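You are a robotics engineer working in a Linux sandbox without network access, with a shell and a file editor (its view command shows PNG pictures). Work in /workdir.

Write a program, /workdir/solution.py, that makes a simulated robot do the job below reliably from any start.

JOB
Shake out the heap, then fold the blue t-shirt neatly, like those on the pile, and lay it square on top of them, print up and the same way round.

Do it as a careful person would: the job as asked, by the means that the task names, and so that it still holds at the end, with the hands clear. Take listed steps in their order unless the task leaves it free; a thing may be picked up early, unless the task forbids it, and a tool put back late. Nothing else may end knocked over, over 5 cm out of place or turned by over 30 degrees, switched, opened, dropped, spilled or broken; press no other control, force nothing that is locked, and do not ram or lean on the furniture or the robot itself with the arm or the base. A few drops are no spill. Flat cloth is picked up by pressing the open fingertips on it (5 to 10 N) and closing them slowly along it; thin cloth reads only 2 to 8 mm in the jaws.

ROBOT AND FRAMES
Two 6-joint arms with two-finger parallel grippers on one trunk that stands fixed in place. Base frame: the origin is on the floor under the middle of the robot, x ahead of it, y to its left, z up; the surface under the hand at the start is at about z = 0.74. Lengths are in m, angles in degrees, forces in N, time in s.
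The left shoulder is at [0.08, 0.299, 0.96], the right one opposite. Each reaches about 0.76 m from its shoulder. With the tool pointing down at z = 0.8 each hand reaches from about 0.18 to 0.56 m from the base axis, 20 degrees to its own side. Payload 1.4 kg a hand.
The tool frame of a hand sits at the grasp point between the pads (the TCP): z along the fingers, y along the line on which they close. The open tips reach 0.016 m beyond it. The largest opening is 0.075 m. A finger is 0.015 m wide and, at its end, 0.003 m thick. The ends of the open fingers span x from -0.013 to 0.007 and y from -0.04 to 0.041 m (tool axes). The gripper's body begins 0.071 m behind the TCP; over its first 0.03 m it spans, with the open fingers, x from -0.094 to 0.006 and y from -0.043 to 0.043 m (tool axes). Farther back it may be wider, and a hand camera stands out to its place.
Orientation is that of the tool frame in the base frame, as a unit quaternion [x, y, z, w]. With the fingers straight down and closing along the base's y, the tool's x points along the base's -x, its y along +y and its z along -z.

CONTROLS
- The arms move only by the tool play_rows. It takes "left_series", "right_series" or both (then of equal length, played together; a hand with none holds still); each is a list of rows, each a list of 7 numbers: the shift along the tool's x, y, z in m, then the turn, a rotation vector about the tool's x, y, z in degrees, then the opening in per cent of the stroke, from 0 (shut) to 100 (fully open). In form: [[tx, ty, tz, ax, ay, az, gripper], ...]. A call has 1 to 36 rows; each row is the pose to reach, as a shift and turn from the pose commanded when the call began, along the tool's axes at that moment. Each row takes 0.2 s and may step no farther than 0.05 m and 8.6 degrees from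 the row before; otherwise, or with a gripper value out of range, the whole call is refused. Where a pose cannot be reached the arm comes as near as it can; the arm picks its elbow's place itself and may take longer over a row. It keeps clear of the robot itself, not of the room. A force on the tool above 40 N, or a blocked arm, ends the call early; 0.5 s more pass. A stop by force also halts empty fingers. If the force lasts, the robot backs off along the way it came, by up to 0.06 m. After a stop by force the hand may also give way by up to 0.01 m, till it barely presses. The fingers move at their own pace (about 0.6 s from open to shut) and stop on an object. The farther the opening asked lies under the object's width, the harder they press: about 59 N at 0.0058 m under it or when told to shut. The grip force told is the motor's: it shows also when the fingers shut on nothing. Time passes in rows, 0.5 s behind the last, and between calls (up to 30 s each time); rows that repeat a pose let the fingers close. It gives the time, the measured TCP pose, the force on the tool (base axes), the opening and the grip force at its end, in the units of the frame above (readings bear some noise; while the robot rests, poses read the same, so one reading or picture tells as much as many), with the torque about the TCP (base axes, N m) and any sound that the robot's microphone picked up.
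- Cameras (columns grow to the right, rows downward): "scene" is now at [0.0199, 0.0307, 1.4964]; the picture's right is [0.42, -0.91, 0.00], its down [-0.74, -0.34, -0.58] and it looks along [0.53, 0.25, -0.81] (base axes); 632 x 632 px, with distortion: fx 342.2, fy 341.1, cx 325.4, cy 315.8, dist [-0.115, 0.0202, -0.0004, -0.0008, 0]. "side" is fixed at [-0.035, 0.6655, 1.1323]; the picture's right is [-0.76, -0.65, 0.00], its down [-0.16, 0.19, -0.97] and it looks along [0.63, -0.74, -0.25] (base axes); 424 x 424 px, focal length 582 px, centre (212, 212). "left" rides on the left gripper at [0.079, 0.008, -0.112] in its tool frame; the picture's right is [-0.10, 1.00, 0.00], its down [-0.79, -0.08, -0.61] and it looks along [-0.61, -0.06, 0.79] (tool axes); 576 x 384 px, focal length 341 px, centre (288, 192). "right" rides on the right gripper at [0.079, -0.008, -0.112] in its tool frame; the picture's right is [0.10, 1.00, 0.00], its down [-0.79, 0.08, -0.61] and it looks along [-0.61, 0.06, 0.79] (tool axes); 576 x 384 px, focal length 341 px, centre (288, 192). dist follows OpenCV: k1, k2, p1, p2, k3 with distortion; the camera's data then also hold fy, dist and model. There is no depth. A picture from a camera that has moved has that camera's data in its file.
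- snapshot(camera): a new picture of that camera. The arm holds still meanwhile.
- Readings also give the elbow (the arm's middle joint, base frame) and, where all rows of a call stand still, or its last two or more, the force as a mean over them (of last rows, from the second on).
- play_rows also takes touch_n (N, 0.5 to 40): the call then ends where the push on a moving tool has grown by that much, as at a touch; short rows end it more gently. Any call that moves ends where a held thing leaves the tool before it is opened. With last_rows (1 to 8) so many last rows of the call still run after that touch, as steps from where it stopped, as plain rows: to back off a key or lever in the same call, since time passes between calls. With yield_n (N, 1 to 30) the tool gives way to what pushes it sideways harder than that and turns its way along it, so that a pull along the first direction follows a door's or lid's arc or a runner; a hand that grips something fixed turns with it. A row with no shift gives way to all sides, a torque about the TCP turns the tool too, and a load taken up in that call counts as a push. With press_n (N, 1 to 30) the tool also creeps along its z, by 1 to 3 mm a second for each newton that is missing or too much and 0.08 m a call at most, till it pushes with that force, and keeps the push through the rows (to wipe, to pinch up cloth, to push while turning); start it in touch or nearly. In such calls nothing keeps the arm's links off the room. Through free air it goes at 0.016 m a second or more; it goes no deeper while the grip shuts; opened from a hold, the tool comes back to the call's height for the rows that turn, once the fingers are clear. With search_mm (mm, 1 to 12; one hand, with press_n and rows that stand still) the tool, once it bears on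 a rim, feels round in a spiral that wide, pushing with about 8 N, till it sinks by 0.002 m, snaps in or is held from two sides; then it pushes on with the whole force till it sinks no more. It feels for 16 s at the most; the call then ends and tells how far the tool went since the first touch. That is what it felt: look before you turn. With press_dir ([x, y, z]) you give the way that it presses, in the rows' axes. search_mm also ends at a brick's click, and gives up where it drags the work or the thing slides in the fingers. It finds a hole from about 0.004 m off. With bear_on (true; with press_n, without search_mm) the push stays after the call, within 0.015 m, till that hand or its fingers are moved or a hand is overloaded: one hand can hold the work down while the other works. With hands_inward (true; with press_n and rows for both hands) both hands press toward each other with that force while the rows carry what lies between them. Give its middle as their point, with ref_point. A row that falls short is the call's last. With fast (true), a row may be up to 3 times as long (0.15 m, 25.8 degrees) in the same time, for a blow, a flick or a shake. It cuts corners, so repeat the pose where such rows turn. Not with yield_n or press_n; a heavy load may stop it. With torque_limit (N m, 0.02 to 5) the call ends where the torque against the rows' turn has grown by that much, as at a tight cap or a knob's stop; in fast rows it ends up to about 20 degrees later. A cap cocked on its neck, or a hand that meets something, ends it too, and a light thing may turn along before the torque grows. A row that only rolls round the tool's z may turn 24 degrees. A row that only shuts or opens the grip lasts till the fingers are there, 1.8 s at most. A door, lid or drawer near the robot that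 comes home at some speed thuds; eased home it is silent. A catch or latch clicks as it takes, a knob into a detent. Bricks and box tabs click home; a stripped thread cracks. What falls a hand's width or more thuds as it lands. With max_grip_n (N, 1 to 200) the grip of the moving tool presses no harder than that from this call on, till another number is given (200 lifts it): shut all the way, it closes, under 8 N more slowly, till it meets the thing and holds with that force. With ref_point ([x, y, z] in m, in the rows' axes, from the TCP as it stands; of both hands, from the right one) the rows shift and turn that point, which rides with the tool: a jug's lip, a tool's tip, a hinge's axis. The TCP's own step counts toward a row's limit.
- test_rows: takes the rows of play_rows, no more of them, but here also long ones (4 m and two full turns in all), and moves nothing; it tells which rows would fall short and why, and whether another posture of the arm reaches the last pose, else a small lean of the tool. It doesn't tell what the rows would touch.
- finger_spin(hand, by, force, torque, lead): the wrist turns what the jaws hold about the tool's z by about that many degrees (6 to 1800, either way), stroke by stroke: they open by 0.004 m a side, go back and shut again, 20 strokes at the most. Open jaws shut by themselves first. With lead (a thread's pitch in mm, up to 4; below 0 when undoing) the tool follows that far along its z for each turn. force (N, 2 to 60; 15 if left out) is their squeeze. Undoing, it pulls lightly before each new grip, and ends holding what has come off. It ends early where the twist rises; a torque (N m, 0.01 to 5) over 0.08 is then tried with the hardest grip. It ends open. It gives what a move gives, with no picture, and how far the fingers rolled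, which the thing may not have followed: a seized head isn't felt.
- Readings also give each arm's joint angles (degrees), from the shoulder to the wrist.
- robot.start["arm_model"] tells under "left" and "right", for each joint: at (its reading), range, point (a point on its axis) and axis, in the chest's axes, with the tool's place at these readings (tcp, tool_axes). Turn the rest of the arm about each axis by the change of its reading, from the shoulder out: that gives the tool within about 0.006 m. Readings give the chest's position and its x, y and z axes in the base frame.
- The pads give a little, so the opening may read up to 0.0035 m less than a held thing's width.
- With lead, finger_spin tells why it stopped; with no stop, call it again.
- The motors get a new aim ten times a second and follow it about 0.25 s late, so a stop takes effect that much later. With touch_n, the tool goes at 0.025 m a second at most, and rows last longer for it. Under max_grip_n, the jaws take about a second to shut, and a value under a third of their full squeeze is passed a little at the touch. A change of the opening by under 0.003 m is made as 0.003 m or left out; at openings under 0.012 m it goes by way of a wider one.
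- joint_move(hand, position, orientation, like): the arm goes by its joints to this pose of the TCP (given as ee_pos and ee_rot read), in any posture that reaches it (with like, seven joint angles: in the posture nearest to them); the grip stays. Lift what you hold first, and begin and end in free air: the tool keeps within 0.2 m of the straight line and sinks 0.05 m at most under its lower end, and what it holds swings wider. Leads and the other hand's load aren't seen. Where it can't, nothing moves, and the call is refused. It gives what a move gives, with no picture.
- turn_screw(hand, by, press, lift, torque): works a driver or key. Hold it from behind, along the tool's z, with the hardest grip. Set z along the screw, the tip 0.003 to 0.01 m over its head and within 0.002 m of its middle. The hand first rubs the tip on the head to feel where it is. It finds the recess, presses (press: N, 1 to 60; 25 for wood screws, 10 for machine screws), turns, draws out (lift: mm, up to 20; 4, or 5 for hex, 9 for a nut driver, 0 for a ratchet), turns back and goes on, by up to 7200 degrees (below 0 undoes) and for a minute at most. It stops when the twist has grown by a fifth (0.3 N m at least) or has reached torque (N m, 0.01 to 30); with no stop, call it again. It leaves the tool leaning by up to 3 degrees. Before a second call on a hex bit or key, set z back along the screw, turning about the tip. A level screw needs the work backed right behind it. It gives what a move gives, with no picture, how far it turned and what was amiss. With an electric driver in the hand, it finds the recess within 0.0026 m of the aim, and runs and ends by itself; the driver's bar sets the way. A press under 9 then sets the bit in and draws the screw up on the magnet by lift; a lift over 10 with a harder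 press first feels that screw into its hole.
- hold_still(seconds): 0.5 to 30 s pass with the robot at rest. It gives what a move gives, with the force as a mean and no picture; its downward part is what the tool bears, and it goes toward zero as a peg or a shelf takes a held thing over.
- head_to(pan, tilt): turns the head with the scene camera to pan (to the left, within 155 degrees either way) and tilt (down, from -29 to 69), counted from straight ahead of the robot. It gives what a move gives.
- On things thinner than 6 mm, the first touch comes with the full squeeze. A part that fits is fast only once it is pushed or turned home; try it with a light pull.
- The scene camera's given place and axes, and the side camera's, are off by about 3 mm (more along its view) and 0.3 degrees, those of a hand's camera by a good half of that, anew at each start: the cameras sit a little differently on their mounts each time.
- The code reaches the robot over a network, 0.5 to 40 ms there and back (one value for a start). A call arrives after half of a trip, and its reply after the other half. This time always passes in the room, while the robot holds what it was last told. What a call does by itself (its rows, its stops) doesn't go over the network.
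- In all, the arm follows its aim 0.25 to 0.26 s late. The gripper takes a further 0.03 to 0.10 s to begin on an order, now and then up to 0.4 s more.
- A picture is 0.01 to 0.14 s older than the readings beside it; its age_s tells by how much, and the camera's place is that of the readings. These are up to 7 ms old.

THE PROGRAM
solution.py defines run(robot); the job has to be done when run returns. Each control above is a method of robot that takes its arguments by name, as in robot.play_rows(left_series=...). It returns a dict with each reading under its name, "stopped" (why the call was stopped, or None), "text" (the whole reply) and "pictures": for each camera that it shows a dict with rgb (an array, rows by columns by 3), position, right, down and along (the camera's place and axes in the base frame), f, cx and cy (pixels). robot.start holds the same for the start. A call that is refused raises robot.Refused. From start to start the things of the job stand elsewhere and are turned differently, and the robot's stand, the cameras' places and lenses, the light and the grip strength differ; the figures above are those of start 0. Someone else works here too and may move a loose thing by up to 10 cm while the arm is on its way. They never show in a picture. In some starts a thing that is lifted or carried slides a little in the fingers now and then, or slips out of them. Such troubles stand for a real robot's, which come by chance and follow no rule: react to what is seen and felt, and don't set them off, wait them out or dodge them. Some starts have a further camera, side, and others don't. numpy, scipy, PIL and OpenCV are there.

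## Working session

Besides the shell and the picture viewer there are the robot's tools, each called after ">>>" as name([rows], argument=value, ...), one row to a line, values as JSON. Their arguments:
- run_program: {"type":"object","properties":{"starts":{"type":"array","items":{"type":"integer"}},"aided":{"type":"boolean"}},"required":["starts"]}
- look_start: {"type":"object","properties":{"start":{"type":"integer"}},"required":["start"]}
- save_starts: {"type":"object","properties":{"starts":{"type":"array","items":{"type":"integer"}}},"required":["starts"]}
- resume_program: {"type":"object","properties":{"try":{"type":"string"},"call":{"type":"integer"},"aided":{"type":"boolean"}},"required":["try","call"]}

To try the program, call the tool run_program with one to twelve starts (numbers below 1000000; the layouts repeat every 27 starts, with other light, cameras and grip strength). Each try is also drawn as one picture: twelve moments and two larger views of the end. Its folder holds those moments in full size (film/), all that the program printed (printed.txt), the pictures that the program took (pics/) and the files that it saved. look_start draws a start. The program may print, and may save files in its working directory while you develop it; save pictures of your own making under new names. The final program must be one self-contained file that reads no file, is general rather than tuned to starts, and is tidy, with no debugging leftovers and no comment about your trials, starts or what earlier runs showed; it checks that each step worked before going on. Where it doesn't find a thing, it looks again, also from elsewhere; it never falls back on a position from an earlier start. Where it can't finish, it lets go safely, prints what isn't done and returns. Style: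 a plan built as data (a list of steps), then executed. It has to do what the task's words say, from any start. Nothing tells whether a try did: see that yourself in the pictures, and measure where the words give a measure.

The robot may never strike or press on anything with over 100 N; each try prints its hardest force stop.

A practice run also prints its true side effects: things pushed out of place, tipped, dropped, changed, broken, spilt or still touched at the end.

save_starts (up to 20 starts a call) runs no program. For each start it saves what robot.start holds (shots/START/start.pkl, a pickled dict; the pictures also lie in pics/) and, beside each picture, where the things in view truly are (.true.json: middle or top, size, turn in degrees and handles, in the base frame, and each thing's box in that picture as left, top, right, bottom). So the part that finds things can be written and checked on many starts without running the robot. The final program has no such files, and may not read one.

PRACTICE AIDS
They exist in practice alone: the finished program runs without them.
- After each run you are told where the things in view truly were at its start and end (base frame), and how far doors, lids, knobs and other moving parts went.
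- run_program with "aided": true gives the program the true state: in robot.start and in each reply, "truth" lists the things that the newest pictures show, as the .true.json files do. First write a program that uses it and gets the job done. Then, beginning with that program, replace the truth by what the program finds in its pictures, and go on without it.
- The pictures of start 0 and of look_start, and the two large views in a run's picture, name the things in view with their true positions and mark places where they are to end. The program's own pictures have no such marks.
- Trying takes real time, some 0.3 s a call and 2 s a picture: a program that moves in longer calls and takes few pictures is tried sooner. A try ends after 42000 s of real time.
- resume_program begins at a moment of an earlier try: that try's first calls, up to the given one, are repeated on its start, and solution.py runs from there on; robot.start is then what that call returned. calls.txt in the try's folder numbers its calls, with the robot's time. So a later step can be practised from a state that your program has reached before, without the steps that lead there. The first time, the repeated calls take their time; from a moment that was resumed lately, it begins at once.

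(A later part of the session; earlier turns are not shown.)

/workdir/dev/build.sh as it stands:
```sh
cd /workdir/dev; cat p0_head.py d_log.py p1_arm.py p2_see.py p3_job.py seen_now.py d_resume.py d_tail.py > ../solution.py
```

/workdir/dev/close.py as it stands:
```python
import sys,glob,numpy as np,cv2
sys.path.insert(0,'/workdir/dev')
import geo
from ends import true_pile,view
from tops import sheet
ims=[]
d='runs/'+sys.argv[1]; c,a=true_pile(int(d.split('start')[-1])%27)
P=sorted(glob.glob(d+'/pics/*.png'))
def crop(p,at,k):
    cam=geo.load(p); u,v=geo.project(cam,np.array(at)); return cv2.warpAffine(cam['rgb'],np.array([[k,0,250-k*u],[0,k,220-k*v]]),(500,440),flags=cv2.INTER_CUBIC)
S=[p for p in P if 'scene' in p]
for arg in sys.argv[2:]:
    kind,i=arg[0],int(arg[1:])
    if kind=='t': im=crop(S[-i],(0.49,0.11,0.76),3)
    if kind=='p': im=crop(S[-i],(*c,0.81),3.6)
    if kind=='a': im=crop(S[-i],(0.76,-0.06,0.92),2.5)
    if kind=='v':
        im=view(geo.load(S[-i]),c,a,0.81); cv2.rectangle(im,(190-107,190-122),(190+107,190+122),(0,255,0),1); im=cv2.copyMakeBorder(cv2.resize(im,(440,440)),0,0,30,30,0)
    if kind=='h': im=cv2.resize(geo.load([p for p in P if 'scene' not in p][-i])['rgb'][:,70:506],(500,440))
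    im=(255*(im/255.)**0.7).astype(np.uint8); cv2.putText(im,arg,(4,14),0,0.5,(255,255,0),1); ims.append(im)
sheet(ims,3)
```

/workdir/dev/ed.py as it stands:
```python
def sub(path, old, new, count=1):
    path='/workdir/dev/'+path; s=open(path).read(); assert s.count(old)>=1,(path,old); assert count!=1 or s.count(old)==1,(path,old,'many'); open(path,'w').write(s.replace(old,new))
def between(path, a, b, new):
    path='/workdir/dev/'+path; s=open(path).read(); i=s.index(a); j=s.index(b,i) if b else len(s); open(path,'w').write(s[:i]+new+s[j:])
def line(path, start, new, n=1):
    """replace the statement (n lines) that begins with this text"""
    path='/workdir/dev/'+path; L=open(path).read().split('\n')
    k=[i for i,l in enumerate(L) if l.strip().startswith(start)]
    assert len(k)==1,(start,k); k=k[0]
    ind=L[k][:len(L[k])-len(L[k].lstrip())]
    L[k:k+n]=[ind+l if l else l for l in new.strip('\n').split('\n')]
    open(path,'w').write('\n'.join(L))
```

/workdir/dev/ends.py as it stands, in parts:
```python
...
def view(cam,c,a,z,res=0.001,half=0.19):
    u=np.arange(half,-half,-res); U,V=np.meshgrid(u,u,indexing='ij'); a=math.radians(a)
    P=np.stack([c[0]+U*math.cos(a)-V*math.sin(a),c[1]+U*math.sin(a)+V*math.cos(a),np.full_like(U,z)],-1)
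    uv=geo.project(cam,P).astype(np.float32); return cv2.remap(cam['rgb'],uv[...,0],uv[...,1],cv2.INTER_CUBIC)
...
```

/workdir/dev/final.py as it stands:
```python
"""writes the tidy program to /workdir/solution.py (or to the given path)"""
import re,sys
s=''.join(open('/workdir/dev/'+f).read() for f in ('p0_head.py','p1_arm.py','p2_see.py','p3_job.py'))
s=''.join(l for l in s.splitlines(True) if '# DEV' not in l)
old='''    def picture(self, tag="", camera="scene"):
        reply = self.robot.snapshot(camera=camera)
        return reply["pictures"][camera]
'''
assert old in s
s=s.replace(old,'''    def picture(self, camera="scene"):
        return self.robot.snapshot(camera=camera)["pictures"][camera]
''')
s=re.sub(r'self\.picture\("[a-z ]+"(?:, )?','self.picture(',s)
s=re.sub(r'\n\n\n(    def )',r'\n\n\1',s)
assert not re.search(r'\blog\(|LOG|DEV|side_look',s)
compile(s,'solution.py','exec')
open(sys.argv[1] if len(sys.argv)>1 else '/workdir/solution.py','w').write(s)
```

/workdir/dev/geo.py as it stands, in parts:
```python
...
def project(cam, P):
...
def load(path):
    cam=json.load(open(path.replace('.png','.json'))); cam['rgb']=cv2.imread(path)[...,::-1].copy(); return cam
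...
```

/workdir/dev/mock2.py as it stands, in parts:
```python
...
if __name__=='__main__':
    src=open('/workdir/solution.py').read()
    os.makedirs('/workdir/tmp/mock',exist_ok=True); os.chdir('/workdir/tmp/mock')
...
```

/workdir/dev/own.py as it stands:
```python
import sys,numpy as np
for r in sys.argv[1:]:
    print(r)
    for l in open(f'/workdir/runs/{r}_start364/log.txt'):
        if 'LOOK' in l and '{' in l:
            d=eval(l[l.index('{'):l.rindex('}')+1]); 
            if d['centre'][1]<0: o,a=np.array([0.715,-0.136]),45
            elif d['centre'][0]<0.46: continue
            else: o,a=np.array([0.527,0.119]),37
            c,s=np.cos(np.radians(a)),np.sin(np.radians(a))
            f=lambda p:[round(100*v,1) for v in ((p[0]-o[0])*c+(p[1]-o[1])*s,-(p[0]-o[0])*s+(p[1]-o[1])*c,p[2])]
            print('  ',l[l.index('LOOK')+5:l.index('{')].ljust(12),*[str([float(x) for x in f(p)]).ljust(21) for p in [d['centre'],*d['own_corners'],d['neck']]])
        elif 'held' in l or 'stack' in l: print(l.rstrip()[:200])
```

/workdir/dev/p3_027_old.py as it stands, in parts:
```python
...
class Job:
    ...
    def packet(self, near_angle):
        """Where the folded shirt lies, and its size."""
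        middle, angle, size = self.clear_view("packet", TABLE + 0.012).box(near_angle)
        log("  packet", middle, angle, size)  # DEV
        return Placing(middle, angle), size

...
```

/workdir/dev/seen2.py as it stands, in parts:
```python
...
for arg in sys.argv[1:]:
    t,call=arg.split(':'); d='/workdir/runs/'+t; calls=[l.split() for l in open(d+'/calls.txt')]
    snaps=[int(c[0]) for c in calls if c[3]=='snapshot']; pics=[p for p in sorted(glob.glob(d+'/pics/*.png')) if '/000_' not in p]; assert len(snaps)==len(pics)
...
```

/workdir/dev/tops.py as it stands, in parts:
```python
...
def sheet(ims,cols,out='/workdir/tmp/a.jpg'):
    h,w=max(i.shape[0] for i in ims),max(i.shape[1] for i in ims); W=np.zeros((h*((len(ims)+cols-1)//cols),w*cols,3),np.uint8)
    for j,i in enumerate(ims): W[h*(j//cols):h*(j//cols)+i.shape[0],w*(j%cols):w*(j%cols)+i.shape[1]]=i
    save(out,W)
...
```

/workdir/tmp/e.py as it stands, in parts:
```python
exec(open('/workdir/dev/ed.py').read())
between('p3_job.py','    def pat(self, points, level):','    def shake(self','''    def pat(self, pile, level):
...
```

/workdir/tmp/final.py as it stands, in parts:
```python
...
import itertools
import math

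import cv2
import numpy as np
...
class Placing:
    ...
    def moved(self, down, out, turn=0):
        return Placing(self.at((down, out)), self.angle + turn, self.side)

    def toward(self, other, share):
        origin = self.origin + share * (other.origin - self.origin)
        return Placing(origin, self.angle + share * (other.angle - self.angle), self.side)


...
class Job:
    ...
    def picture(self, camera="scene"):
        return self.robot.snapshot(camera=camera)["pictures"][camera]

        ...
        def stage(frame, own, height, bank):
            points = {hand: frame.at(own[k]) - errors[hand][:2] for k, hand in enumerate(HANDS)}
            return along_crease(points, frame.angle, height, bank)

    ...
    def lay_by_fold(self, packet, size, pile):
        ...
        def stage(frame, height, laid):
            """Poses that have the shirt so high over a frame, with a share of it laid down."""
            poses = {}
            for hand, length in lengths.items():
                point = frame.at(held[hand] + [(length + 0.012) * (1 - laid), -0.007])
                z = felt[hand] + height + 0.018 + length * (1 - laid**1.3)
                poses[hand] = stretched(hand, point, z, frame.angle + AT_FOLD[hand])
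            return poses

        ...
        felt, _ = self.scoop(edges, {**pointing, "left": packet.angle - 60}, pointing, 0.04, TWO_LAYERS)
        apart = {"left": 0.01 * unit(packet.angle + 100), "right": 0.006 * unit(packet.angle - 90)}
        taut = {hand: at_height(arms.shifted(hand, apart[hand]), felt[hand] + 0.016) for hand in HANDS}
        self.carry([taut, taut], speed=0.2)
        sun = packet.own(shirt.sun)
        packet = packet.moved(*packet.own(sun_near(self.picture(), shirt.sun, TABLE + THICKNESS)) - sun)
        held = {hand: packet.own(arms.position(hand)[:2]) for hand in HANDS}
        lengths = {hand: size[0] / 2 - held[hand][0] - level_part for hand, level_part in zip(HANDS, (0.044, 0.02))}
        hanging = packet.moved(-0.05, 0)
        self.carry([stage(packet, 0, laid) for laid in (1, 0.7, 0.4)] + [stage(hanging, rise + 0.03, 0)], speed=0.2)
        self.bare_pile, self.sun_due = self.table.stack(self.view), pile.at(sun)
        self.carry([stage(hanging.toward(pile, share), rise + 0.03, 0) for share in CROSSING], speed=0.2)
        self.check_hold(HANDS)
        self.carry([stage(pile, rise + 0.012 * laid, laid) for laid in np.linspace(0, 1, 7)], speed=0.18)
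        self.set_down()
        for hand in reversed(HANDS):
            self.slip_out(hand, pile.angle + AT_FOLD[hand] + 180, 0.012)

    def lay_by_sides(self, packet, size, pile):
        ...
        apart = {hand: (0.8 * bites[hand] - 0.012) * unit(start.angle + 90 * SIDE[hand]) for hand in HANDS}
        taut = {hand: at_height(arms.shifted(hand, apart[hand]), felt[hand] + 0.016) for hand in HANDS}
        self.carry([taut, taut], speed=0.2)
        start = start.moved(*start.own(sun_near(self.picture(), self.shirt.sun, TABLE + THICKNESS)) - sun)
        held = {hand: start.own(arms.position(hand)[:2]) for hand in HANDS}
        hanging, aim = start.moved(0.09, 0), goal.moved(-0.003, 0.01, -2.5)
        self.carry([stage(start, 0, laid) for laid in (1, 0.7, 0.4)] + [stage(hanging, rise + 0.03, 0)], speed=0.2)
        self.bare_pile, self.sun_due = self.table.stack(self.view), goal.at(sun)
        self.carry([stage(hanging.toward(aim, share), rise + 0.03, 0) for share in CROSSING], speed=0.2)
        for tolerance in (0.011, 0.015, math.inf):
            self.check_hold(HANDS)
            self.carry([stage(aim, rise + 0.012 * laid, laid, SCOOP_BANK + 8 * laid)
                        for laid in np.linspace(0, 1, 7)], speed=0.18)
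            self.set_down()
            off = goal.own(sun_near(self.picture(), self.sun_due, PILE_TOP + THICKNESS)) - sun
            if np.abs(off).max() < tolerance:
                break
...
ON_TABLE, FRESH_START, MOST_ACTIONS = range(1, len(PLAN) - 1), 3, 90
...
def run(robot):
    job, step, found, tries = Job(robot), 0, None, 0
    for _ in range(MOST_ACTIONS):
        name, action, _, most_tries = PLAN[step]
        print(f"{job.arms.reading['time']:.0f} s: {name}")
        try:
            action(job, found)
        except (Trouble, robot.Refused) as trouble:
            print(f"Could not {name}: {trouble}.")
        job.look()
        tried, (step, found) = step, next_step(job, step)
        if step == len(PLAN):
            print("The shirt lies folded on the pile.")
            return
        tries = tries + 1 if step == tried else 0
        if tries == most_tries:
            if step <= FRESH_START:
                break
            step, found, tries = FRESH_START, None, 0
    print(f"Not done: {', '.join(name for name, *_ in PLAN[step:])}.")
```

>>> resume_program(try="076_start364", call=96, aided=true)

```text
start 364: the program ran to its end; ended at 233 s after 41 calls; force stops 0; side effects: none; picture: runs/084_start364/film.png
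truly, at the start (base frame, m): blue t-shirt middle [0.383, 0.284, 0.777], its own corners (two of the hem, then the upper outer ends) [[0.423, 0.341, 0.742], [0.412, 0.288, 0.742], [0.312, 0.199, 0.741], [0.348, 0.339, 0.745]], the middle of its top edge [0.355, 0.265, 0.797], 17% lying open; shirt board middle [0.71, -0.143, 0.746], turned -46.0 degrees; folded blue t-shirt middle [0.71, -0.136, 0.762], turned -47.0 degrees; folded blue t-shirt middle [0.719, -0.136, 0.783], turned -44.0 degrees
truly, at the end (base frame, m): blue t-shirt middle [0.728, -0.138, 0.806], its own corners (two of the hem, then the upper outer ends) [[0.74, -0.029, 0.799], [0.802, -0.096, 0.805], [0.738, -0.114, 0.808], [0.791, -0.084, 0.805]], the middle of its top edge [0.829, -0.067, 0.789], 30% lying open
177 s: find the pile and the shirt
179 s: turn it round
197 s: lay it on the pile
The shirt lies folded on the pile.
```

```bash
cd /workdir; python3 dev/own.py 084; grep "  packet\|  pile" runs/084_start364/log.txt; python3 dev/close.py 084_start364 t6 t5 t4 a3 p1 v1 >/dev/null 2>&1; ls runs/084_start364/pics/*.png | wc -l
```

```text
084
   draped       [0.2, 1.1, 75.4]      [10.3, 6.0, 74.9]     [8.9, -1.3, 75.1]     [-0.2, 3.5, 75.3]     [3.3, -4.5, 75.4]     [12.9, -1.6, 74.2]   
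   packet       [-0.0, 1.1, 75.2]     [10.3, 6.0, 75.0]     [8.7, -1.4, 75.1]     [-0.2, 3.7, 75.3]     [3.0, -4.6, 75.5]     [12.8, -1.8, 74.2]   
   scooped      [-0.2, 1.3, 75.2]     [9.8, 6.7, 75.0]      [8.6, -0.9, 75.2]     [-0.5, 3.8, 75.3]     [3.2, -4.4, 75.5]     [12.7, -0.9, 74.2]   
  held {'left': array([-0.082,  0.085]), 'right': array([-0.094, -0.07 ])} {'left': 0.7295930828621509, 'right': 0.7502869878775508} {'left': 0.1542513029057354, 'right': 0.19110704711679607} [0.0077,
   hanging      [10.1, -0.2, 94.1]    [10.9, 6.4, 84.2]     [9.2, -3.0, 83.6]     [9.7, 1.2, 91.3]      [10.6, -2.3, 86.5]    [12.4, -3.4, 82.9]   
   placed held  [0.8, -1.1, 80.6]     [9.3, 5.9, 79.9]      [9.0, -3.2, 80.6]     [3.1, -0.0, 80.8]     [9.1, -1.6, 80.6]     [12.9, -3.1, 78.9]   
   final        [0.8, -1.1, 80.6]     [9.3, 5.8, 79.9]      [9.0, -3.3, 80.5]     [3.2, -0.1, 80.8]     [9.1, -1.7, 80.5]     [12.9, -3.2, 78.9]   
  stack overhang 0.000 sun 0.0067 added 0.0114 [ 0.006 -0.003]
   inspect      [0.8, -1.1, 80.6]     [9.3, 5.8, 79.9]      [9.0, -3.3, 80.5]     [3.2, -0.1, 80.8]     [9.1, -1.7, 80.5]     [12.9, -3.2, 78.9]   
  pile (array([ 0.726, -0.14 ]), 44.663993435936504)
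  packet [0.446 0.123] -4.365629558923668 [0.238 0.214] fill 0.93 out 0.006 [-0.038  0.001]
  packet [0.446 0.123] -4.365629558923668 [0.238 0.214] fill 0.93 out 0.006 [-0.038  0.001]
  packet [0.529 0.137] 34.297370043474544 [0.233 0.221] fill 0.93 out 0.006 [-0.04  0.  ]
10
```

View /workdir/tmp/a.jpg

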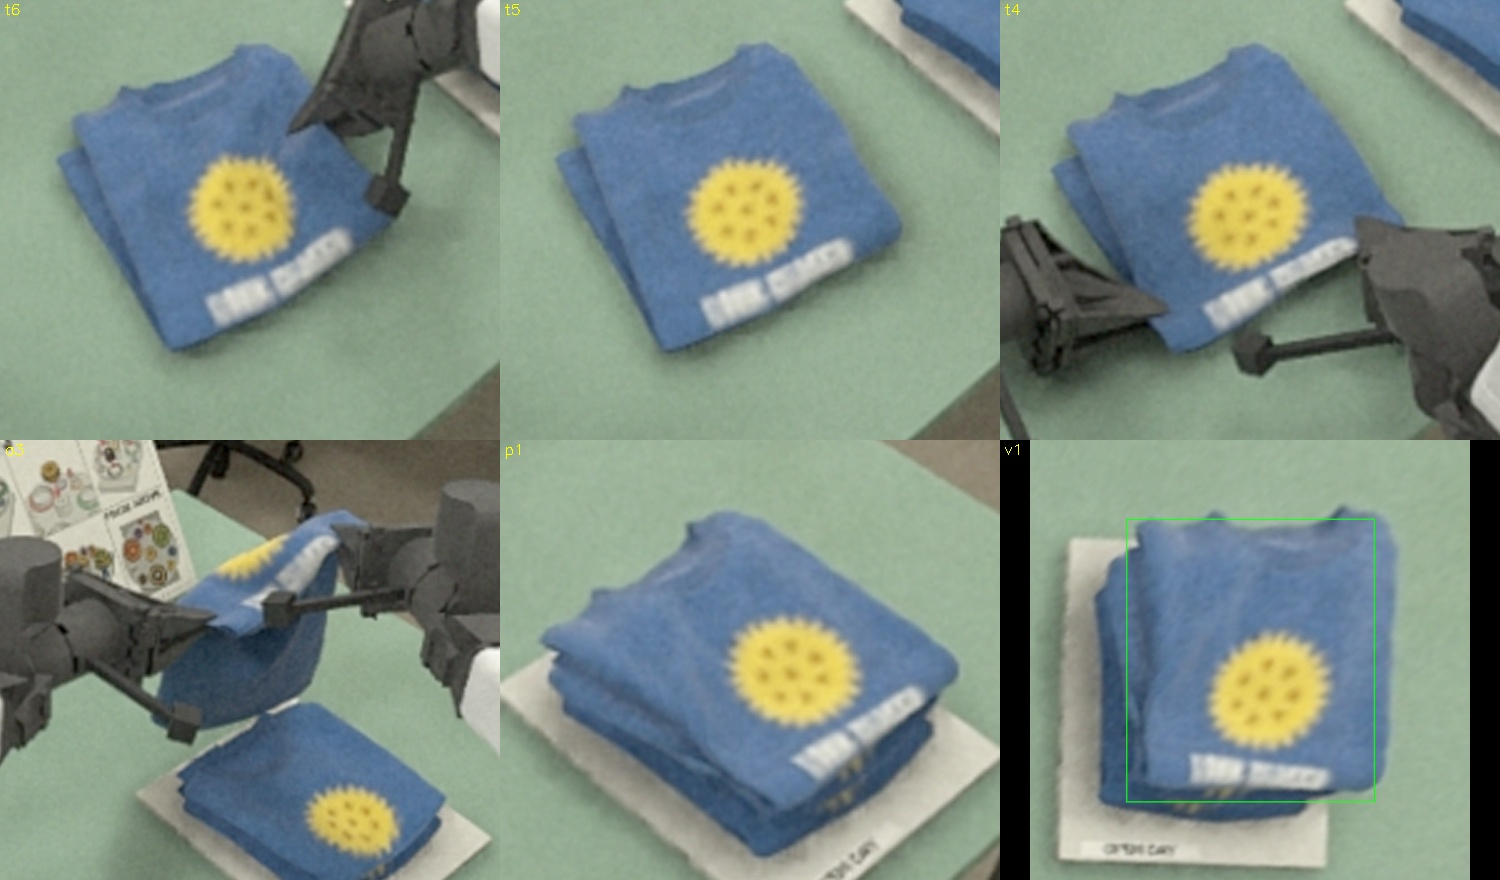

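```bash
cd /workdir && cp dev/p3_job.py dev/p3_084_old.py; python3 - <<'E'
exec(open('/workdir/dev/ed.py').read())
f='p3_job.py'
sub(f,'(length + 0.012) * (1 - laid), -0.007]','(length + 0.016) * (1 - laid), 0]')
sub(f,'''        hanging = packet.moved(-0.05, 0)
''','''        hanging, aim = packet.moved(-0.05, 0), pile.moved(-0.006, -0.004)
''')
sub(f,'stage(hanging.toward(pile, share), rise + 0.03, 0)','stage(hanging.toward(aim, share), rise + 0.03, 0)')
sub(f,'stage(pile, rise + 0.012 * laid, laid)','stage(aim, rise + 0.012 * laid, laid)')
E
sh dev/build.sh; DX=-0.014 DY=-0.02 timeout 100 python3 dev/mock2.py 15,0 pile 2>&1 | cut -c1-260 | grep -v "^    [lr] "
python3 dev/final.py keep/solution_085.py; awk 'length>120' keep/solution_085.py; grep -n "DEV\|log(\|truth" keep/solution_085.py; head -16 keep/solution_085.py; tail -26 keep/solution_085.py
python3 - <<'E'
s=open('/workdir/keep/solution_085.py').read()
o='    for _ in range(MOST_ACTIONS):\n'; assert s.count(o)==1
s=s.replace(o,'    began = time.time()\n'+o+'        if time.time() - began > 5820:\n            print("Out of time.")\n            break\n')
assert s.count('import math\n')==1
s=s.replace('import math\n','import math\nimport time\n')
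compile(s,'s','exec'); open('/workdir/solution.py','w').write(s)
E
diff keep/solution_085.py solution.py
```

```text
survey ok 2s cpu0.6 d0 a0 g35 | far ok 18s cpu0.8 d18 a60 g35 | near ok 16s cpu0.6 d0 a53 g35 | closer ok 9s cpu0.1 d0 a12 g35 | half ok 23s cpu0.4 d0 a30 g35 | turn ok 19s cpu0.1 d15 a18 g35 | turn2 ok 18s cpu0.1 d0 a22 g35 | pile ok 34s cpu0.5 d15 a10 g35 | 
LAYOUT 15 flat [0.36 0.46] -72.0 down [0.44 0.43] -70.0 strip [0.36 0.37] -70.0 pile [ 0.74 -0.15] 58
survey ok 2s cpu0.5 d0 a6 g35 | far ok 15s cpu0.4 d0 a30 g35 | near ok 15s cpu0.3 d0 a18 g35 | closer ok 9s cpu0.1 d0 a3 g35 | half ok 24s cpu0.4 d0 a22 g34 | turn ok 19s cpu0.2 d0 a8 g35 | pile ok 35s cpu0.5 d0 a12 g35 | 
LAYOUT 0 flat [0.46 0.38] -88.0 down [0.5  0.35] -76.0 strip [0.41 0.33] -76.0 pile [ 0.49 -0.3 ] 4
"""Shakes out a t-shirt, folds it like those on the pile and lays it square on top of them.

PLAN, at the end of this file, lists the steps. After each step the hands move clear and the head camera checks its
result; the work then goes on from the last step whose result is in view, so that what went amiss is done again.
"""

import contextlib
import itertools
import math

import cv2
import numpy as np
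from scipy import ndimage
from scipy.optimize import least_squares
from scipy.spatial.distance import cdist
from scipy.spatial.transform import Rotation
    step, found = next(((step + 1, found) for step in range(tried, -1, -1) if (found := check(step))), (0, None))
    if step == tried + 1 and step in ON_TABLE and (ahead := check(step)):
        return step + 1, ahead
    return step, found


def run(robot):
    job, step, found, tries = Job(robot), 0, None, 0
    for _ in range(MOST_ACTIONS):
        name, action, _, most_tries = PLAN[step]
        print(f"{job.arms.reading['time']:.0f} s: {name}")
        try:
            action(job, found)
        except (Trouble, robot.Refused) as trouble:
            print(f"Could not {name}: {trouble}.")
        job.look()
        tried, (step, found) = step, next_step(job, step)
        if step == len(PLAN):
            print("The shirt lies folded on the pile.")
            return
        tries = tries + 1 if step == tried else 0
        if tries == most_tries:
            if step <= FRESH_START:
                break
            step, found, tries = FRESH_START, None, 0
    print(f"Not done: {', '.join(name for name, *_ in PLAN[step:])}.")
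9a10
> import time
1548a1550
>     began = time.time()
1549a1552,1554
>         if time.time() - began > 5820:
>             print("Out of time.")
>             break
```

>>> run_program(starts=[365,366,367,368,369,370,371,372,373,374], aided=false)

```text
start 365: the program ran to its end; ended at 396 s after 202 calls; force stops 1, the hardest at 40 N; side effects: none; picture: runs/085_start365/film.png
truly, at the start (base frame, m): blue t-shirt middle [0.47, 0.311, 0.775], its own corners (two of the hem, then the upper outer ends) [[0.475, 0.392, 0.742], [0.493, 0.316, 0.741], [0.372, 0.294, 0.741], [0.543, 0.372, 0.743]], the middle of its top edge [0.417, 0.22, 0.741], 17% lying open; folded blue t-shirt middle [0.394, -0.287, 0.783], turned -90.0 degrees; folded blue t-shirt middle [0.388, -0.282, 0.762], turned -92.0 degrees; shirt board middle [0.383, -0.286, 0.746], turned -91.0 degrees
truly, at the end (base frame, m): blue t-shirt middle [0.391, -0.285, 0.808], its own corners (two of the hem, then the upper outer ends) [[0.502, -0.219, 0.795], [0.484, -0.304, 0.806], [0.404, -0.272, 0.806], [0.4, -0.332, 0.813]], the middle of its top edge [0.512, -0.283, 0.794], 27% lying open; folded blue t-shirt middle [0.394, -0.287, 0.783], turned -90.0 degrees; folded blue t-shirt middle [0.388, -0.281, 0.762], turned -92.0 degrees; shirt board middle [0.383, -0.286, 0.746], turned -91.0 degrees
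0 s: find the pile and the shirt
3 s: shake out the heap
22 s: spread the shirt
59 s: swing it out flat
82 s: fold its far side in
108 s: spread the shirt
147 s: spread the shirt
188 s: spread the shirt
225 s: swing it out flat
248 s: fold its far side in
265 s: fold its near side in
283 s: draw it closer
293 s: fold it in half
323 s: turn it round
343 s: lay it on the pile
Could not lay it on the pile: stopped in row 7 (left hand): the force on the tool passed its limit at 40 N (the readings are from after the stop); the commanded pose is now the measured one.
365 s: lay it on the pile
The shirt lies folded on the pile.

start 366: the program ran to its end; ended at 227 s after 123 calls; force stops 0; side effects: none; picture: runs/085_start366/film.png
truly, at the start (base frame, m): blue t-shirt middle [0.383, 0.284, 0.777], its own corners (two of the hem, then the upper outer ends) [[0.423, 0.341, 0.742], [0.412, 0.288, 0.742], [0.312, 0.199, 0.741], [0.348, 0.339, 0.745]], the middle of its top edge [0.355, 0.265, 0.797], 17% lying open
truly, at the end (base frame, m): blue t-shirt middle [0.726, -0.165, 0.807], its own corners (two of the hem, then the upper outer ends) [[0.721, -0.046, 0.798], [0.804, -0.103, 0.804], [0.738, -0.139, 0.798], [0.693, -0.171, 0.801]], the middle of its top edge [0.801, -0.054, 0.795], 30% lying open
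0 s: find the pile and the shirt
3 s: shake out the heap
22 s: spread the shirt
63 s: swing it out flat
86 s: fold its far side in
105 s: fold its near side in
126 s: draw it closer
137 s: fold it in half
164 s: turn it round
180 s: turn it round
196 s: lay it on the pile
The shirt lies folded on the pile.

start 367: the program ran to its end; ended at 290 s after 147 calls; force stops 0; side effects: none; picture: runs/085_start367/film.png
truly, at the start (base frame, m): blue t-shirt middle [0.498, 0.26, 0.777], its own corners (two of the hem, then the upper outer ends) [[0.43, 0.248, 0.742], [0.475, 0.277, 0.742], [0.609, 0.27, 0.741], [0.484, 0.197, 0.745]], the middle of its top edge [0.532, 0.253, 0.797], 16% lying open; folded blue t-shirt middle [0.498, -0.261, 0.783], turned -64.0 degrees; folded blue t-shirt middle [0.49, -0.259, 0.762], turned -66.0 degrees; shirt board middle [0.488, -0.264, 0.746], turned -65.0 degrees
truly, at the end (base frame, m): blue t-shirt middle [0.483, -0.269, 0.809], its own corners (two of the hem, then the upper outer ends) [[0.55, -0.17, 0.797], [0.595, -0.258, 0.798], [0.466, -0.27, 0.798], [0.454, -0.268, 0.798]], the middle of its top edge [0.593, -0.228, 0.795], 28% lying open
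0 s: find the pile and the shirt
3 s: shake out the heap
26 s: spread the shirt
67 s: spread the shirt
101 s: spread the shirt
124 s: swing it out flat
147 s: fold its far side in
163 s: fold its near side in
184 s: draw it closer
199 s: fold it in half
229 s: turn it round
247 s: lay it on the pile
The shirt lies folded on the pile.

start 368: the program ran to its end; ended at 265 s after 135 calls; force stops 0; side effects: none; picture: runs/085_start368/film.png
truly, at the start (base frame, m): blue t-shirt middle [0.5, 0.278, 0.775], its own corners (two of the hem, then the upper outer ends) [[0.496, 0.198, 0.742], [0.477, 0.274, 0.741], [0.598, 0.295, 0.741], [0.427, 0.218, 0.743]], the middle of its top edge [0.553, 0.37, 0.741], 17% lying open; folded blue t-shirt middle [0.472, -0.29, 0.783], turned -78.0 degrees; folded blue t-shirt middle [0.465, -0.286, 0.762], turned -80.0 degrees; shirt board middle [0.462, -0.291, 0.746], turned -79.0 degrees
truly, at the end (base frame, m): blue t-shirt middle [0.466, -0.289, 0.808], its own corners (two of the hem, then the upper outer ends) [[0.54, -0.219, 0.795], [0.568, -0.293, 0.796], [0.46, -0.333, 0.803], [0.419, -0.243, 0.802]], the middle of its top edge [0.589, -0.282, 0.795], 28% lying open; folded blue t-shirt middle [0.472, -0.29, 0.783], turned -78.0 degrees; folded blue t-shirt middle [0.465, -0.286, 0.762], turned -80.0 degrees; shirt board middle [0.462, -0.291, 0.746], turned -79.0 degrees
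0 s: find the pile and the shirt
4 s: shake out the heap
26 s: spread the shirt
65 s: spread the shirt
88 s: swing it out flat
106 s: turn it on its back
124 s: fold its far side in
145 s: fold its near side in
167 s: draw it closer
178 s: fold it in half
209 s: turn it round
230 s: lay it on the pile
The shirt lies folded on the pile.

start 369: the program ran to its end; ended at 214 s after 117 calls; force stops 0; side effects: none; picture: runs/085_start369/film.png
truly, at the start (base frame, m): blue t-shirt middle [0.47, 0.311, 0.775], its own corners (two of the hem, then the upper outer ends) [[0.475, 0.391, 0.742], [0.493, 0.316, 0.741], [0.372, 0.294, 0.741], [0.543, 0.372, 0.743]], the middle of its top edge [0.417, 0.22, 0.741], 17% lying open; folded blue t-shirt middle [0.397, -0.284, 0.783], turned -90.0 degrees; folded blue t-shirt middle [0.391, -0.279, 0.762], turned -93.0 degrees; shirt board middle [0.387, -0.283, 0.746], turned -91.0 degrees
truly, at the end (base frame, m): blue t-shirt middle [0.394, -0.288, 0.808], its own corners (two of the hem, then the upper outer ends) [[0.49, -0.22, 0.795], [0.495, -0.321, 0.807], [0.362, -0.359, 0.804], [0.403, -0.317, 0.818]], the middle of its top edge [0.515, -0.28, 0.795], 28% lying open; folded blue t-shirt middle [0.397, -0.284, 0.783], turned -90.0 degrees; folded blue t-shirt middle [0.391, -0.279, 0.762], turned -93.0 degrees; shirt board middle [0.387, -0.283, 0.746], turned -91.0 degrees
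0 s: find the pile and the shirt
4 s: shake out the heap
26 s: spread the shirt
60 s: swing it out flat
83 s: fold its far side in
104 s: fold its near side in
126 s: draw it closer
140 s: fold it in half
166 s: turn it round
181 s: lay it on the pile
The shirt lies folded on the pile.

start 370: the program ran to its end; ended at 314 s after 159 calls; force stops 0; side effects: none; picture: runs/085_start370/film.png
truly, at the start (base frame, m): blue t-shirt middle [0.5, 0.278, 0.775], its own corners (two of the hem, then the upper outer ends) [[0.496, 0.198, 0.742], [0.477, 0.274, 0.741], [0.598, 0.295, 0.741], [0.427, 0.218, 0.743]], the middle of its top edge [0.553, 0.37, 0.741], 17% lying open; folded blue t-shirt middle [0.465, -0.294, 0.783], turned -89.0 degrees; folded blue t-shirt middle [0.459, -0.289, 0.762], turned -91.0 degrees; shirt board middle [0.455, -0.293, 0.746], turned -90.0 degrees
truly, at the end (base frame, m): blue t-shirt middle [0.46, -0.296, 0.81], its own corners (two of the hem, then the upper outer ends) [[0.544, -0.212, 0.795], [0.55, -0.312, 0.802], [0.478, -0.293, 0.799], [0.429, -0.294, 0.798]], the middle of its top edge [0.566, -0.284, 0.797], 27% lying open; folded blue t-shirt middle [0.465, -0.294, 0.783], turned -89.0 degrees
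0 s: find the pile and the shirt
3 s: shake out the heap
26 s: spread the shirt
69 s: spread the shirt
86 s: spread the shirt
121 s: spread the shirt
143 s: swing it out flat
162 s: fold its far side in
183 s: fold its near side in
204 s: draw it closer
218 s: fold it in half
244 s: turn it round
270 s: lay it on the pile
The shirt lies folded on the pile.

start 371: the program ran to its end; ended at 587 s after 339 calls; force stops 5, the hardest at 42 N; side effects: none; picture: runs/085_start371/film.png
truly, at the start (base frame, m): blue t-shirt middle [0.448, 0.31, 0.777], its own corners (two of the hem, then the upper outer ends) [[0.38, 0.298, 0.742], [0.425, 0.327, 0.742], [0.559, 0.32, 0.741], [0.434, 0.247, 0.745]], the middle of its top edge [0.482, 0.303, 0.797], 16% lying open; folded blue t-shirt middle [0.437, -0.294, 0.783], turned -93.0 degrees; folded blue t-shirt middle [0.431, -0.288, 0.762], turned -95.0 degrees; shirt board middle [0.426, -0.292, 0.746], turned -94.0 degrees
truly, at the end (base frame, m): blue t-shirt middle [0.429, -0.293, 0.81], its own corners (two of the hem, then the upper outer ends) [[0.503, -0.249, 0.795], [0.505, -0.321, 0.795], [0.411, -0.293, 0.805], [0.443, -0.304, 0.822]], the middle of its top edge [0.519, -0.311, 0.795], 26% lying open; folded blue t-shirt middle [0.437, -0.294, 0.783], turned -93.0 degrees; folded blue t-shirt middle [0.431, -0.288, 0.762], turned -95.0 degrees; shirt board middle [0.426, -0.292, 0.746], turned -94.0 degrees
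0 s: find the pile and the shirt
4 s: shake out the heap
26 s: spread the shirt
62 s: spread the shirt
80 s: swing it out flat
98 s: turn it on its back
117 s: fold its far side in
147 s: fold its near side in
165 s: fold it in half
190 s: turn it round
207 s: lay it on the pile
Could not lay it on the pile: stopped in row 4 (right hand): the force on the tool passed its limit at 40 N (the readings are from after the stop); the commanded pose is now the measured one.
225 s: lay it on the pile
Could not lay it on the pile: stopped in row 4 (right hand): the force on the tool passed its limit at 42 N (the readings are from after the stop); the commanded pose is now the measured one.
242 s: lay it on the pile
Could not lay it on the pile: stopped in row 3 (right hand): the force on the tool passed its limit at 40 N (the readings are from after the stop); the commanded pose is now the measured one.
259 s: lay it on the pile
Could not lay it on the pile: stopped in row 4 (right hand): the force on the tool passed its limit at 40 N (the readings are from after the stop); the commanded pose is now the measured one.
276 s: lay it on the pile
Could not lay it on the pile: stopped in row 5 (right hand): the force on the tool passed its limit at 40 N (the readings are from after the stop); the commanded pose is now the measured one.
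295 s: spread the shirt
316 s: spread the shirt
358 s: spread the shirt
376 s: spread the shirt
410 s: spread the shirt
432 s: swing it out flat
460 s: fold its far side in
477 s: fold its near side in
494 s: draw it closer
505 s: fold it in half
530 s: turn it round
548 s: lay it on the pile
The shirt lies folded on the pile.

start 372: the program ran to its end; ended at 223 s after 125 calls; force stops 0; side effects: none; picture: runs/085_start372/film.png
truly, at the start (base frame, m): blue t-shirt middle [0.47, 0.311, 0.775], its own corners (two of the hem, then the upper outer ends) [[0.475, 0.391, 0.742], [0.493, 0.316, 0.741], [0.372, 0.294, 0.741], [0.543, 0.372, 0.743]], the middle of its top edge [0.417, 0.22, 0.741], 17% lying open; folded blue t-shirt middle [0.437, -0.292, 0.783], turned -70.0 degrees; folded blue t-shirt middle [0.429, -0.289, 0.762], turned -73.0 degrees; shirt board middle [0.426, -0.295, 0.746], turned -71.0 degrees
truly, at the end (base frame, m): blue t-shirt middle [0.436, -0.291, 0.809], its own corners (two of the hem, then the upper outer ends) [[0.502, -0.19, 0.795], [0.552, -0.294, 0.802], [0.424, -0.337, 0.816], [0.42, -0.297, 0.799]], the middle of its top edge [0.551, -0.261, 0.795], 28% lying open; folded blue t-shirt middle [0.437, -0.292, 0.783], turned -70.0 degrees; folded blue t-shirt middle [0.429, -0.289, 0.762], turned -73.0 degrees; shirt board middle [0.426, -0.295, 0.746], turned -71.0 degrees
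0 s: find the pile and the shirt
4 s: shake out the heap
22 s: spread the shirt
56 s: spread the shirt
78 s: swing it out flat
98 s: fold its far side in
116 s: fold its near side in
137 s: draw it closer
147 s: fold it in half
173 s: turn it round
190 s: lay it on the pile
The shirt lies folded on the pile.

start 373: the program ran to its end; ended at 231 s after 130 calls; force stops 0; side effects: none; picture: runs/085_start373/film.png
truly, at the start (base frame, m): blue t-shirt middle [0.47, 0.261, 0.775], its own corners (two of the hem, then the upper outer ends) [[0.475, 0.342, 0.742], [0.493, 0.266, 0.741], [0.372, 0.244, 0.741], [0.543, 0.322, 0.743]], the middle of its top edge [0.417, 0.17, 0.741], 17% lying open; folded blue t-shirt middle [0.444, -0.306, 0.783], turned -90.0 degrees; folded blue t-shirt middle [0.438, -0.3, 0.762], turned -93.0 degrees; shirt board middle [0.433, -0.305, 0.746], turned -92.0 degrees
truly, at the end (base frame, m): blue t-shirt middle [0.441, -0.305, 0.808], its own corners (two of the hem, then the upper outer ends) [[0.543, -0.264, 0.797], [0.529, -0.345, 0.805], [0.455, -0.32, 0.798], [0.427, -0.332, 0.816]], the middle of its top edge [0.563, -0.282, 0.793], 29% lying open; folded blue t-shirt middle [0.444, -0.305, 0.783], turned -90.0 degrees; folded blue t-shirt middle [0.438, -0.299, 0.762], turned -93.0 degrees; shirt board middle [0.433, -0.305, 0.746], turned -92.0 degrees
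0 s: find the pile and the shirt
3 s: shake out the heap
21 s: spread the shirt
59 s: spread the shirt
82 s: swing it out flat
100 s: fold its far side in
117 s: fold its near side in
134 s: draw it closer
148 s: fold it in half
174 s: turn it round
194 s: lay it on the pile
The shirt lies folded on the pile.

start 374: the program ran to its end; ended at 670 s after 319 calls; force stops 0; side effects: none; picture: runs/085_start374/film.png
truly, at the start (base frame, m): blue t-shirt middle [0.383, 0.284, 0.777], its own corners (two of the hem, then the upper outer ends) [[0.423, 0.341, 0.742], [0.412, 0.288, 0.742], [0.312, 0.199, 0.741], [0.348, 0.339, 0.745]], the middle of its top edge [0.355, 0.265, 0.797], 17% lying open; shirt board middle [0.714, -0.097, 0.746], turned -54.0 degrees; folded blue t-shirt middle [0.715, -0.09, 0.762], turned -56.0 degrees; folded blue t-shirt middle [0.723, -0.091, 0.783], turned -53.0 degrees
truly, at the end (base frame, m): blue t-shirt middle [0.406, 0.179, 0.748], its own corners (two of the hem, then the upper outer ends) [[0.601, 0.003, 0.747], [0.501, -0.029, 0.758], [0.321, 0.253, 0.759], [0.296, 0.227, 0.749]], the middle of its top edge [0.273, 0.351, 0.742], 52% lying open
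0 s: find the pile and the shirt
3 s: shake out the heap
25 s: spread the shirt
58 s: swing it out flat
80 s: fold its far side in
104 s: fold its near side in
126 s: draw it closer
136 s: fold it in half
168 s: turn it round
184 s: turn it round
205 s: lay it on the pile
237 s: bring the shirt in front of the robot
251 s: shake out the heap
267 s: spread the shirt
305 s: spread the shirt
327 s: swing it out flat
350 s: turn it on its back
374 s: swing it out flat
397 s: swing it out flat
415 s: swing it out flat
433 s: spread the shirt
471 s: spread the shirt
512 s: spread the shirt
546 s: spread the shirt
567 s: swing it out flat
590 s: turn it on its back
612 s: fold its far side in
637 s: fold its near side in
655 s: draw it closer
Out of time.
Not done: fold it in half, turn it round, lay it on the pile.
```

```bash
cd /workdir && cp keep/solution_085.py solution.py; cat dev/ends.py | cut -c1-220
```

```text
"""ends.py RUN: the last scene picture of each try from above, in the true pile's frame (collar up)"""
import sys,pickle,glob,os,math,numpy as np,cv2
sys.path.insert(0,'/workdir/dev')
import geo
from tops import rundirs,sheet
TOLD={7:(0.476,-0.274,11),13:(0.719,-0.136,46),26:(0.442,-0.293,11),1:(0.436,-0.306,-14),6:(0.441,-0.328,-19),10:(0.401,-0.295,-4),14:(0.394,-0.288,0),17:(0.472,-0.289,13),18:(0.398,-0.283,0),20:(0.437,-0.294,-3),22:(0.4
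def true_pile(layout):
    if layout in TOLD: return np.array(TOLD[layout][:2]),TOLD[layout][2]
    for d in rundirs('0')[::-1]:
        if int(d.split('start')[-1].split('_')[0])%27==layout and os.path.exists(d+'/looks.pkl'):
            for l in pickle.load(open(d+'/looks.pkl','rb'))[:3]:
                p=[t for t in l.get('truth') or [] if t['name'].startswith('folded') and t['centre'][2]>0.775]
                if p: return np.array(p[0]['centre'][:2]),(p[0]['yaw']+180)%180-90
def view(cam,c,a,z,res=0.001,half=0.19):
    u=np.arange(half,-half,-res); U,V=np.meshgrid(u,u,indexing='ij'); a=math.radians(a)
    P=np.stack([c[0]+U*math.cos(a)-V*math.sin(a),c[1]+U*math.sin(a)+V*math.cos(a),np.full_like(U,z)],-1)
    uv=geo.project(cam,P).astype(np.float32); return cv2.remap(cam['rgb'],uv[...,0],uv[...,1],cv2.INTER_CUBIC)
if __name__=='__main__':
    ims=[]
    for d in rundirs(sys.argv[1]):
        st=int(d.split('start')[-1]); c,a=true_pile(st%27); print(st,st%27,c.round(3),round(a))
        cam=geo.load(sorted(glob.glob(d+'/pics/*_scene.png'))[-1]); im=view(cam,c,a,0.815)
        for m,col in((0,(0,255,0)),(25,(255,0,0)),(-25,(255,128,0))): cv2.rectangle(im,(190-107-m,190-122-m),(190+107+m,190+122+m),col,1)
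        cv2.putText(im,str(st),(4,18),0,0.6,(255,255,0),2); ims.append(im)
    sheet(ims,4)
```

```bash
cd /workdir && timeout 40 python3 - <<'E'
import sys,glob,re,numpy as np,cv2
sys.path.insert(0,'dev')
import geo
from ends import view
from tops import sheet
T={365:(0.394,-0.287,0),366:(0.73,-0.143,59),367:(0.498,-0.261,26),368:(0.472,-0.29,12),369:(0.397,-0.284,0),370:(0.465,-0.294,1),371:(0.437,-0.294,-3),372:(0.437,-0.292,20),373:(0.444,-0.305,0),374:(0.723,-0.091,37)}
ims=[];raw=[]
for st,(x,y,a) in T.items():
    d=f'runs/085_start{st}'; S=sorted(glob.glob(d+'/pics/*_scene.png')); p=S[-1]
    if st==374:
        L=[l for l in open(d+'/calls.txt') if 'snapshot' in l]; A=sorted(glob.glob(d+'/pics/*.png'))
        k=max(i for i,l in enumerate(L) if float(l.split()[1])<=237.6); print(len(L),len(A),k,L[k])
        p=[q for q in A[:k+1+len(A)-len(L)] if 'scene' in q][-1]; print(p)
    cam=geo.load(p); im=view(cam,np.array([x,y]),a,0.812); im=(255*(im/255.)**.75).astype(np.uint8)
    for m,col in((0,(0,255,0)),(25,(255,0,0)),(-25,(255,128,0))): cv2.rectangle(im,(190-107-m,190-122-m),(190+107+m,190+122+m),col,1)
    cv2.putText(im,str(st),(4,18),0,0.6,(255,255,0),2); ims.append(im)
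    if st in(366,374):
        u,v=geo.project(cam,np.array([x,y,0.8])); k=2.8
        r=cv2.warpAffine(cam['rgb'],np.array([[k,0,190-k*u],[0,k,190-k*v]]),im.shape[1::-1],flags=cv2.INTER_CUBIC); raw.append((255*(r/255.)**.75).astype(np.uint8))
sheet(ims+raw,4)
E
```

```text
76 80 27 123 236.8 s snapshot

runs/085_start374/pics/142_scene.png
```

View /workdir/tmp/a.jpg

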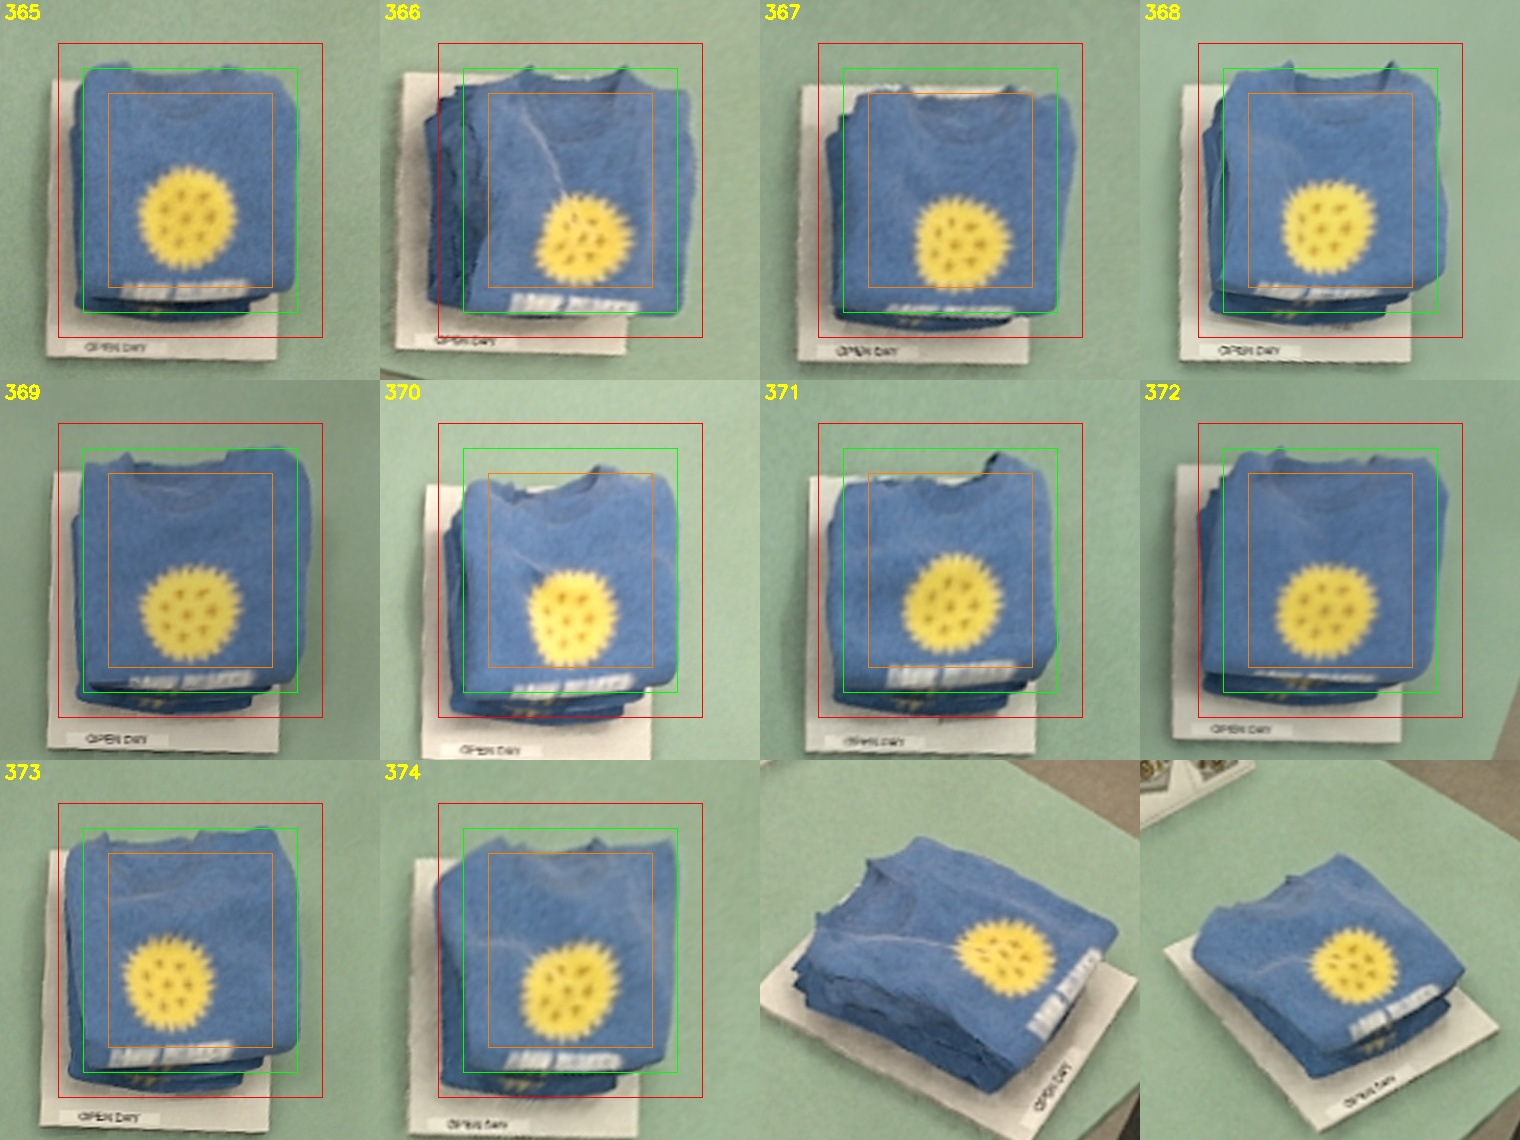

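```bash
cd /workdir && cmp solution.py keep/solution_085.py && python3 -c "import solution; print(len(solution.PLAN), callable(solution.run))"; awk 'length>120' solution.py; grep -nE "DEV|log\(|truth|time\.time|open\(" solution.py; wc -l solution.py
```

```text
12 True
1566 solution.py
```

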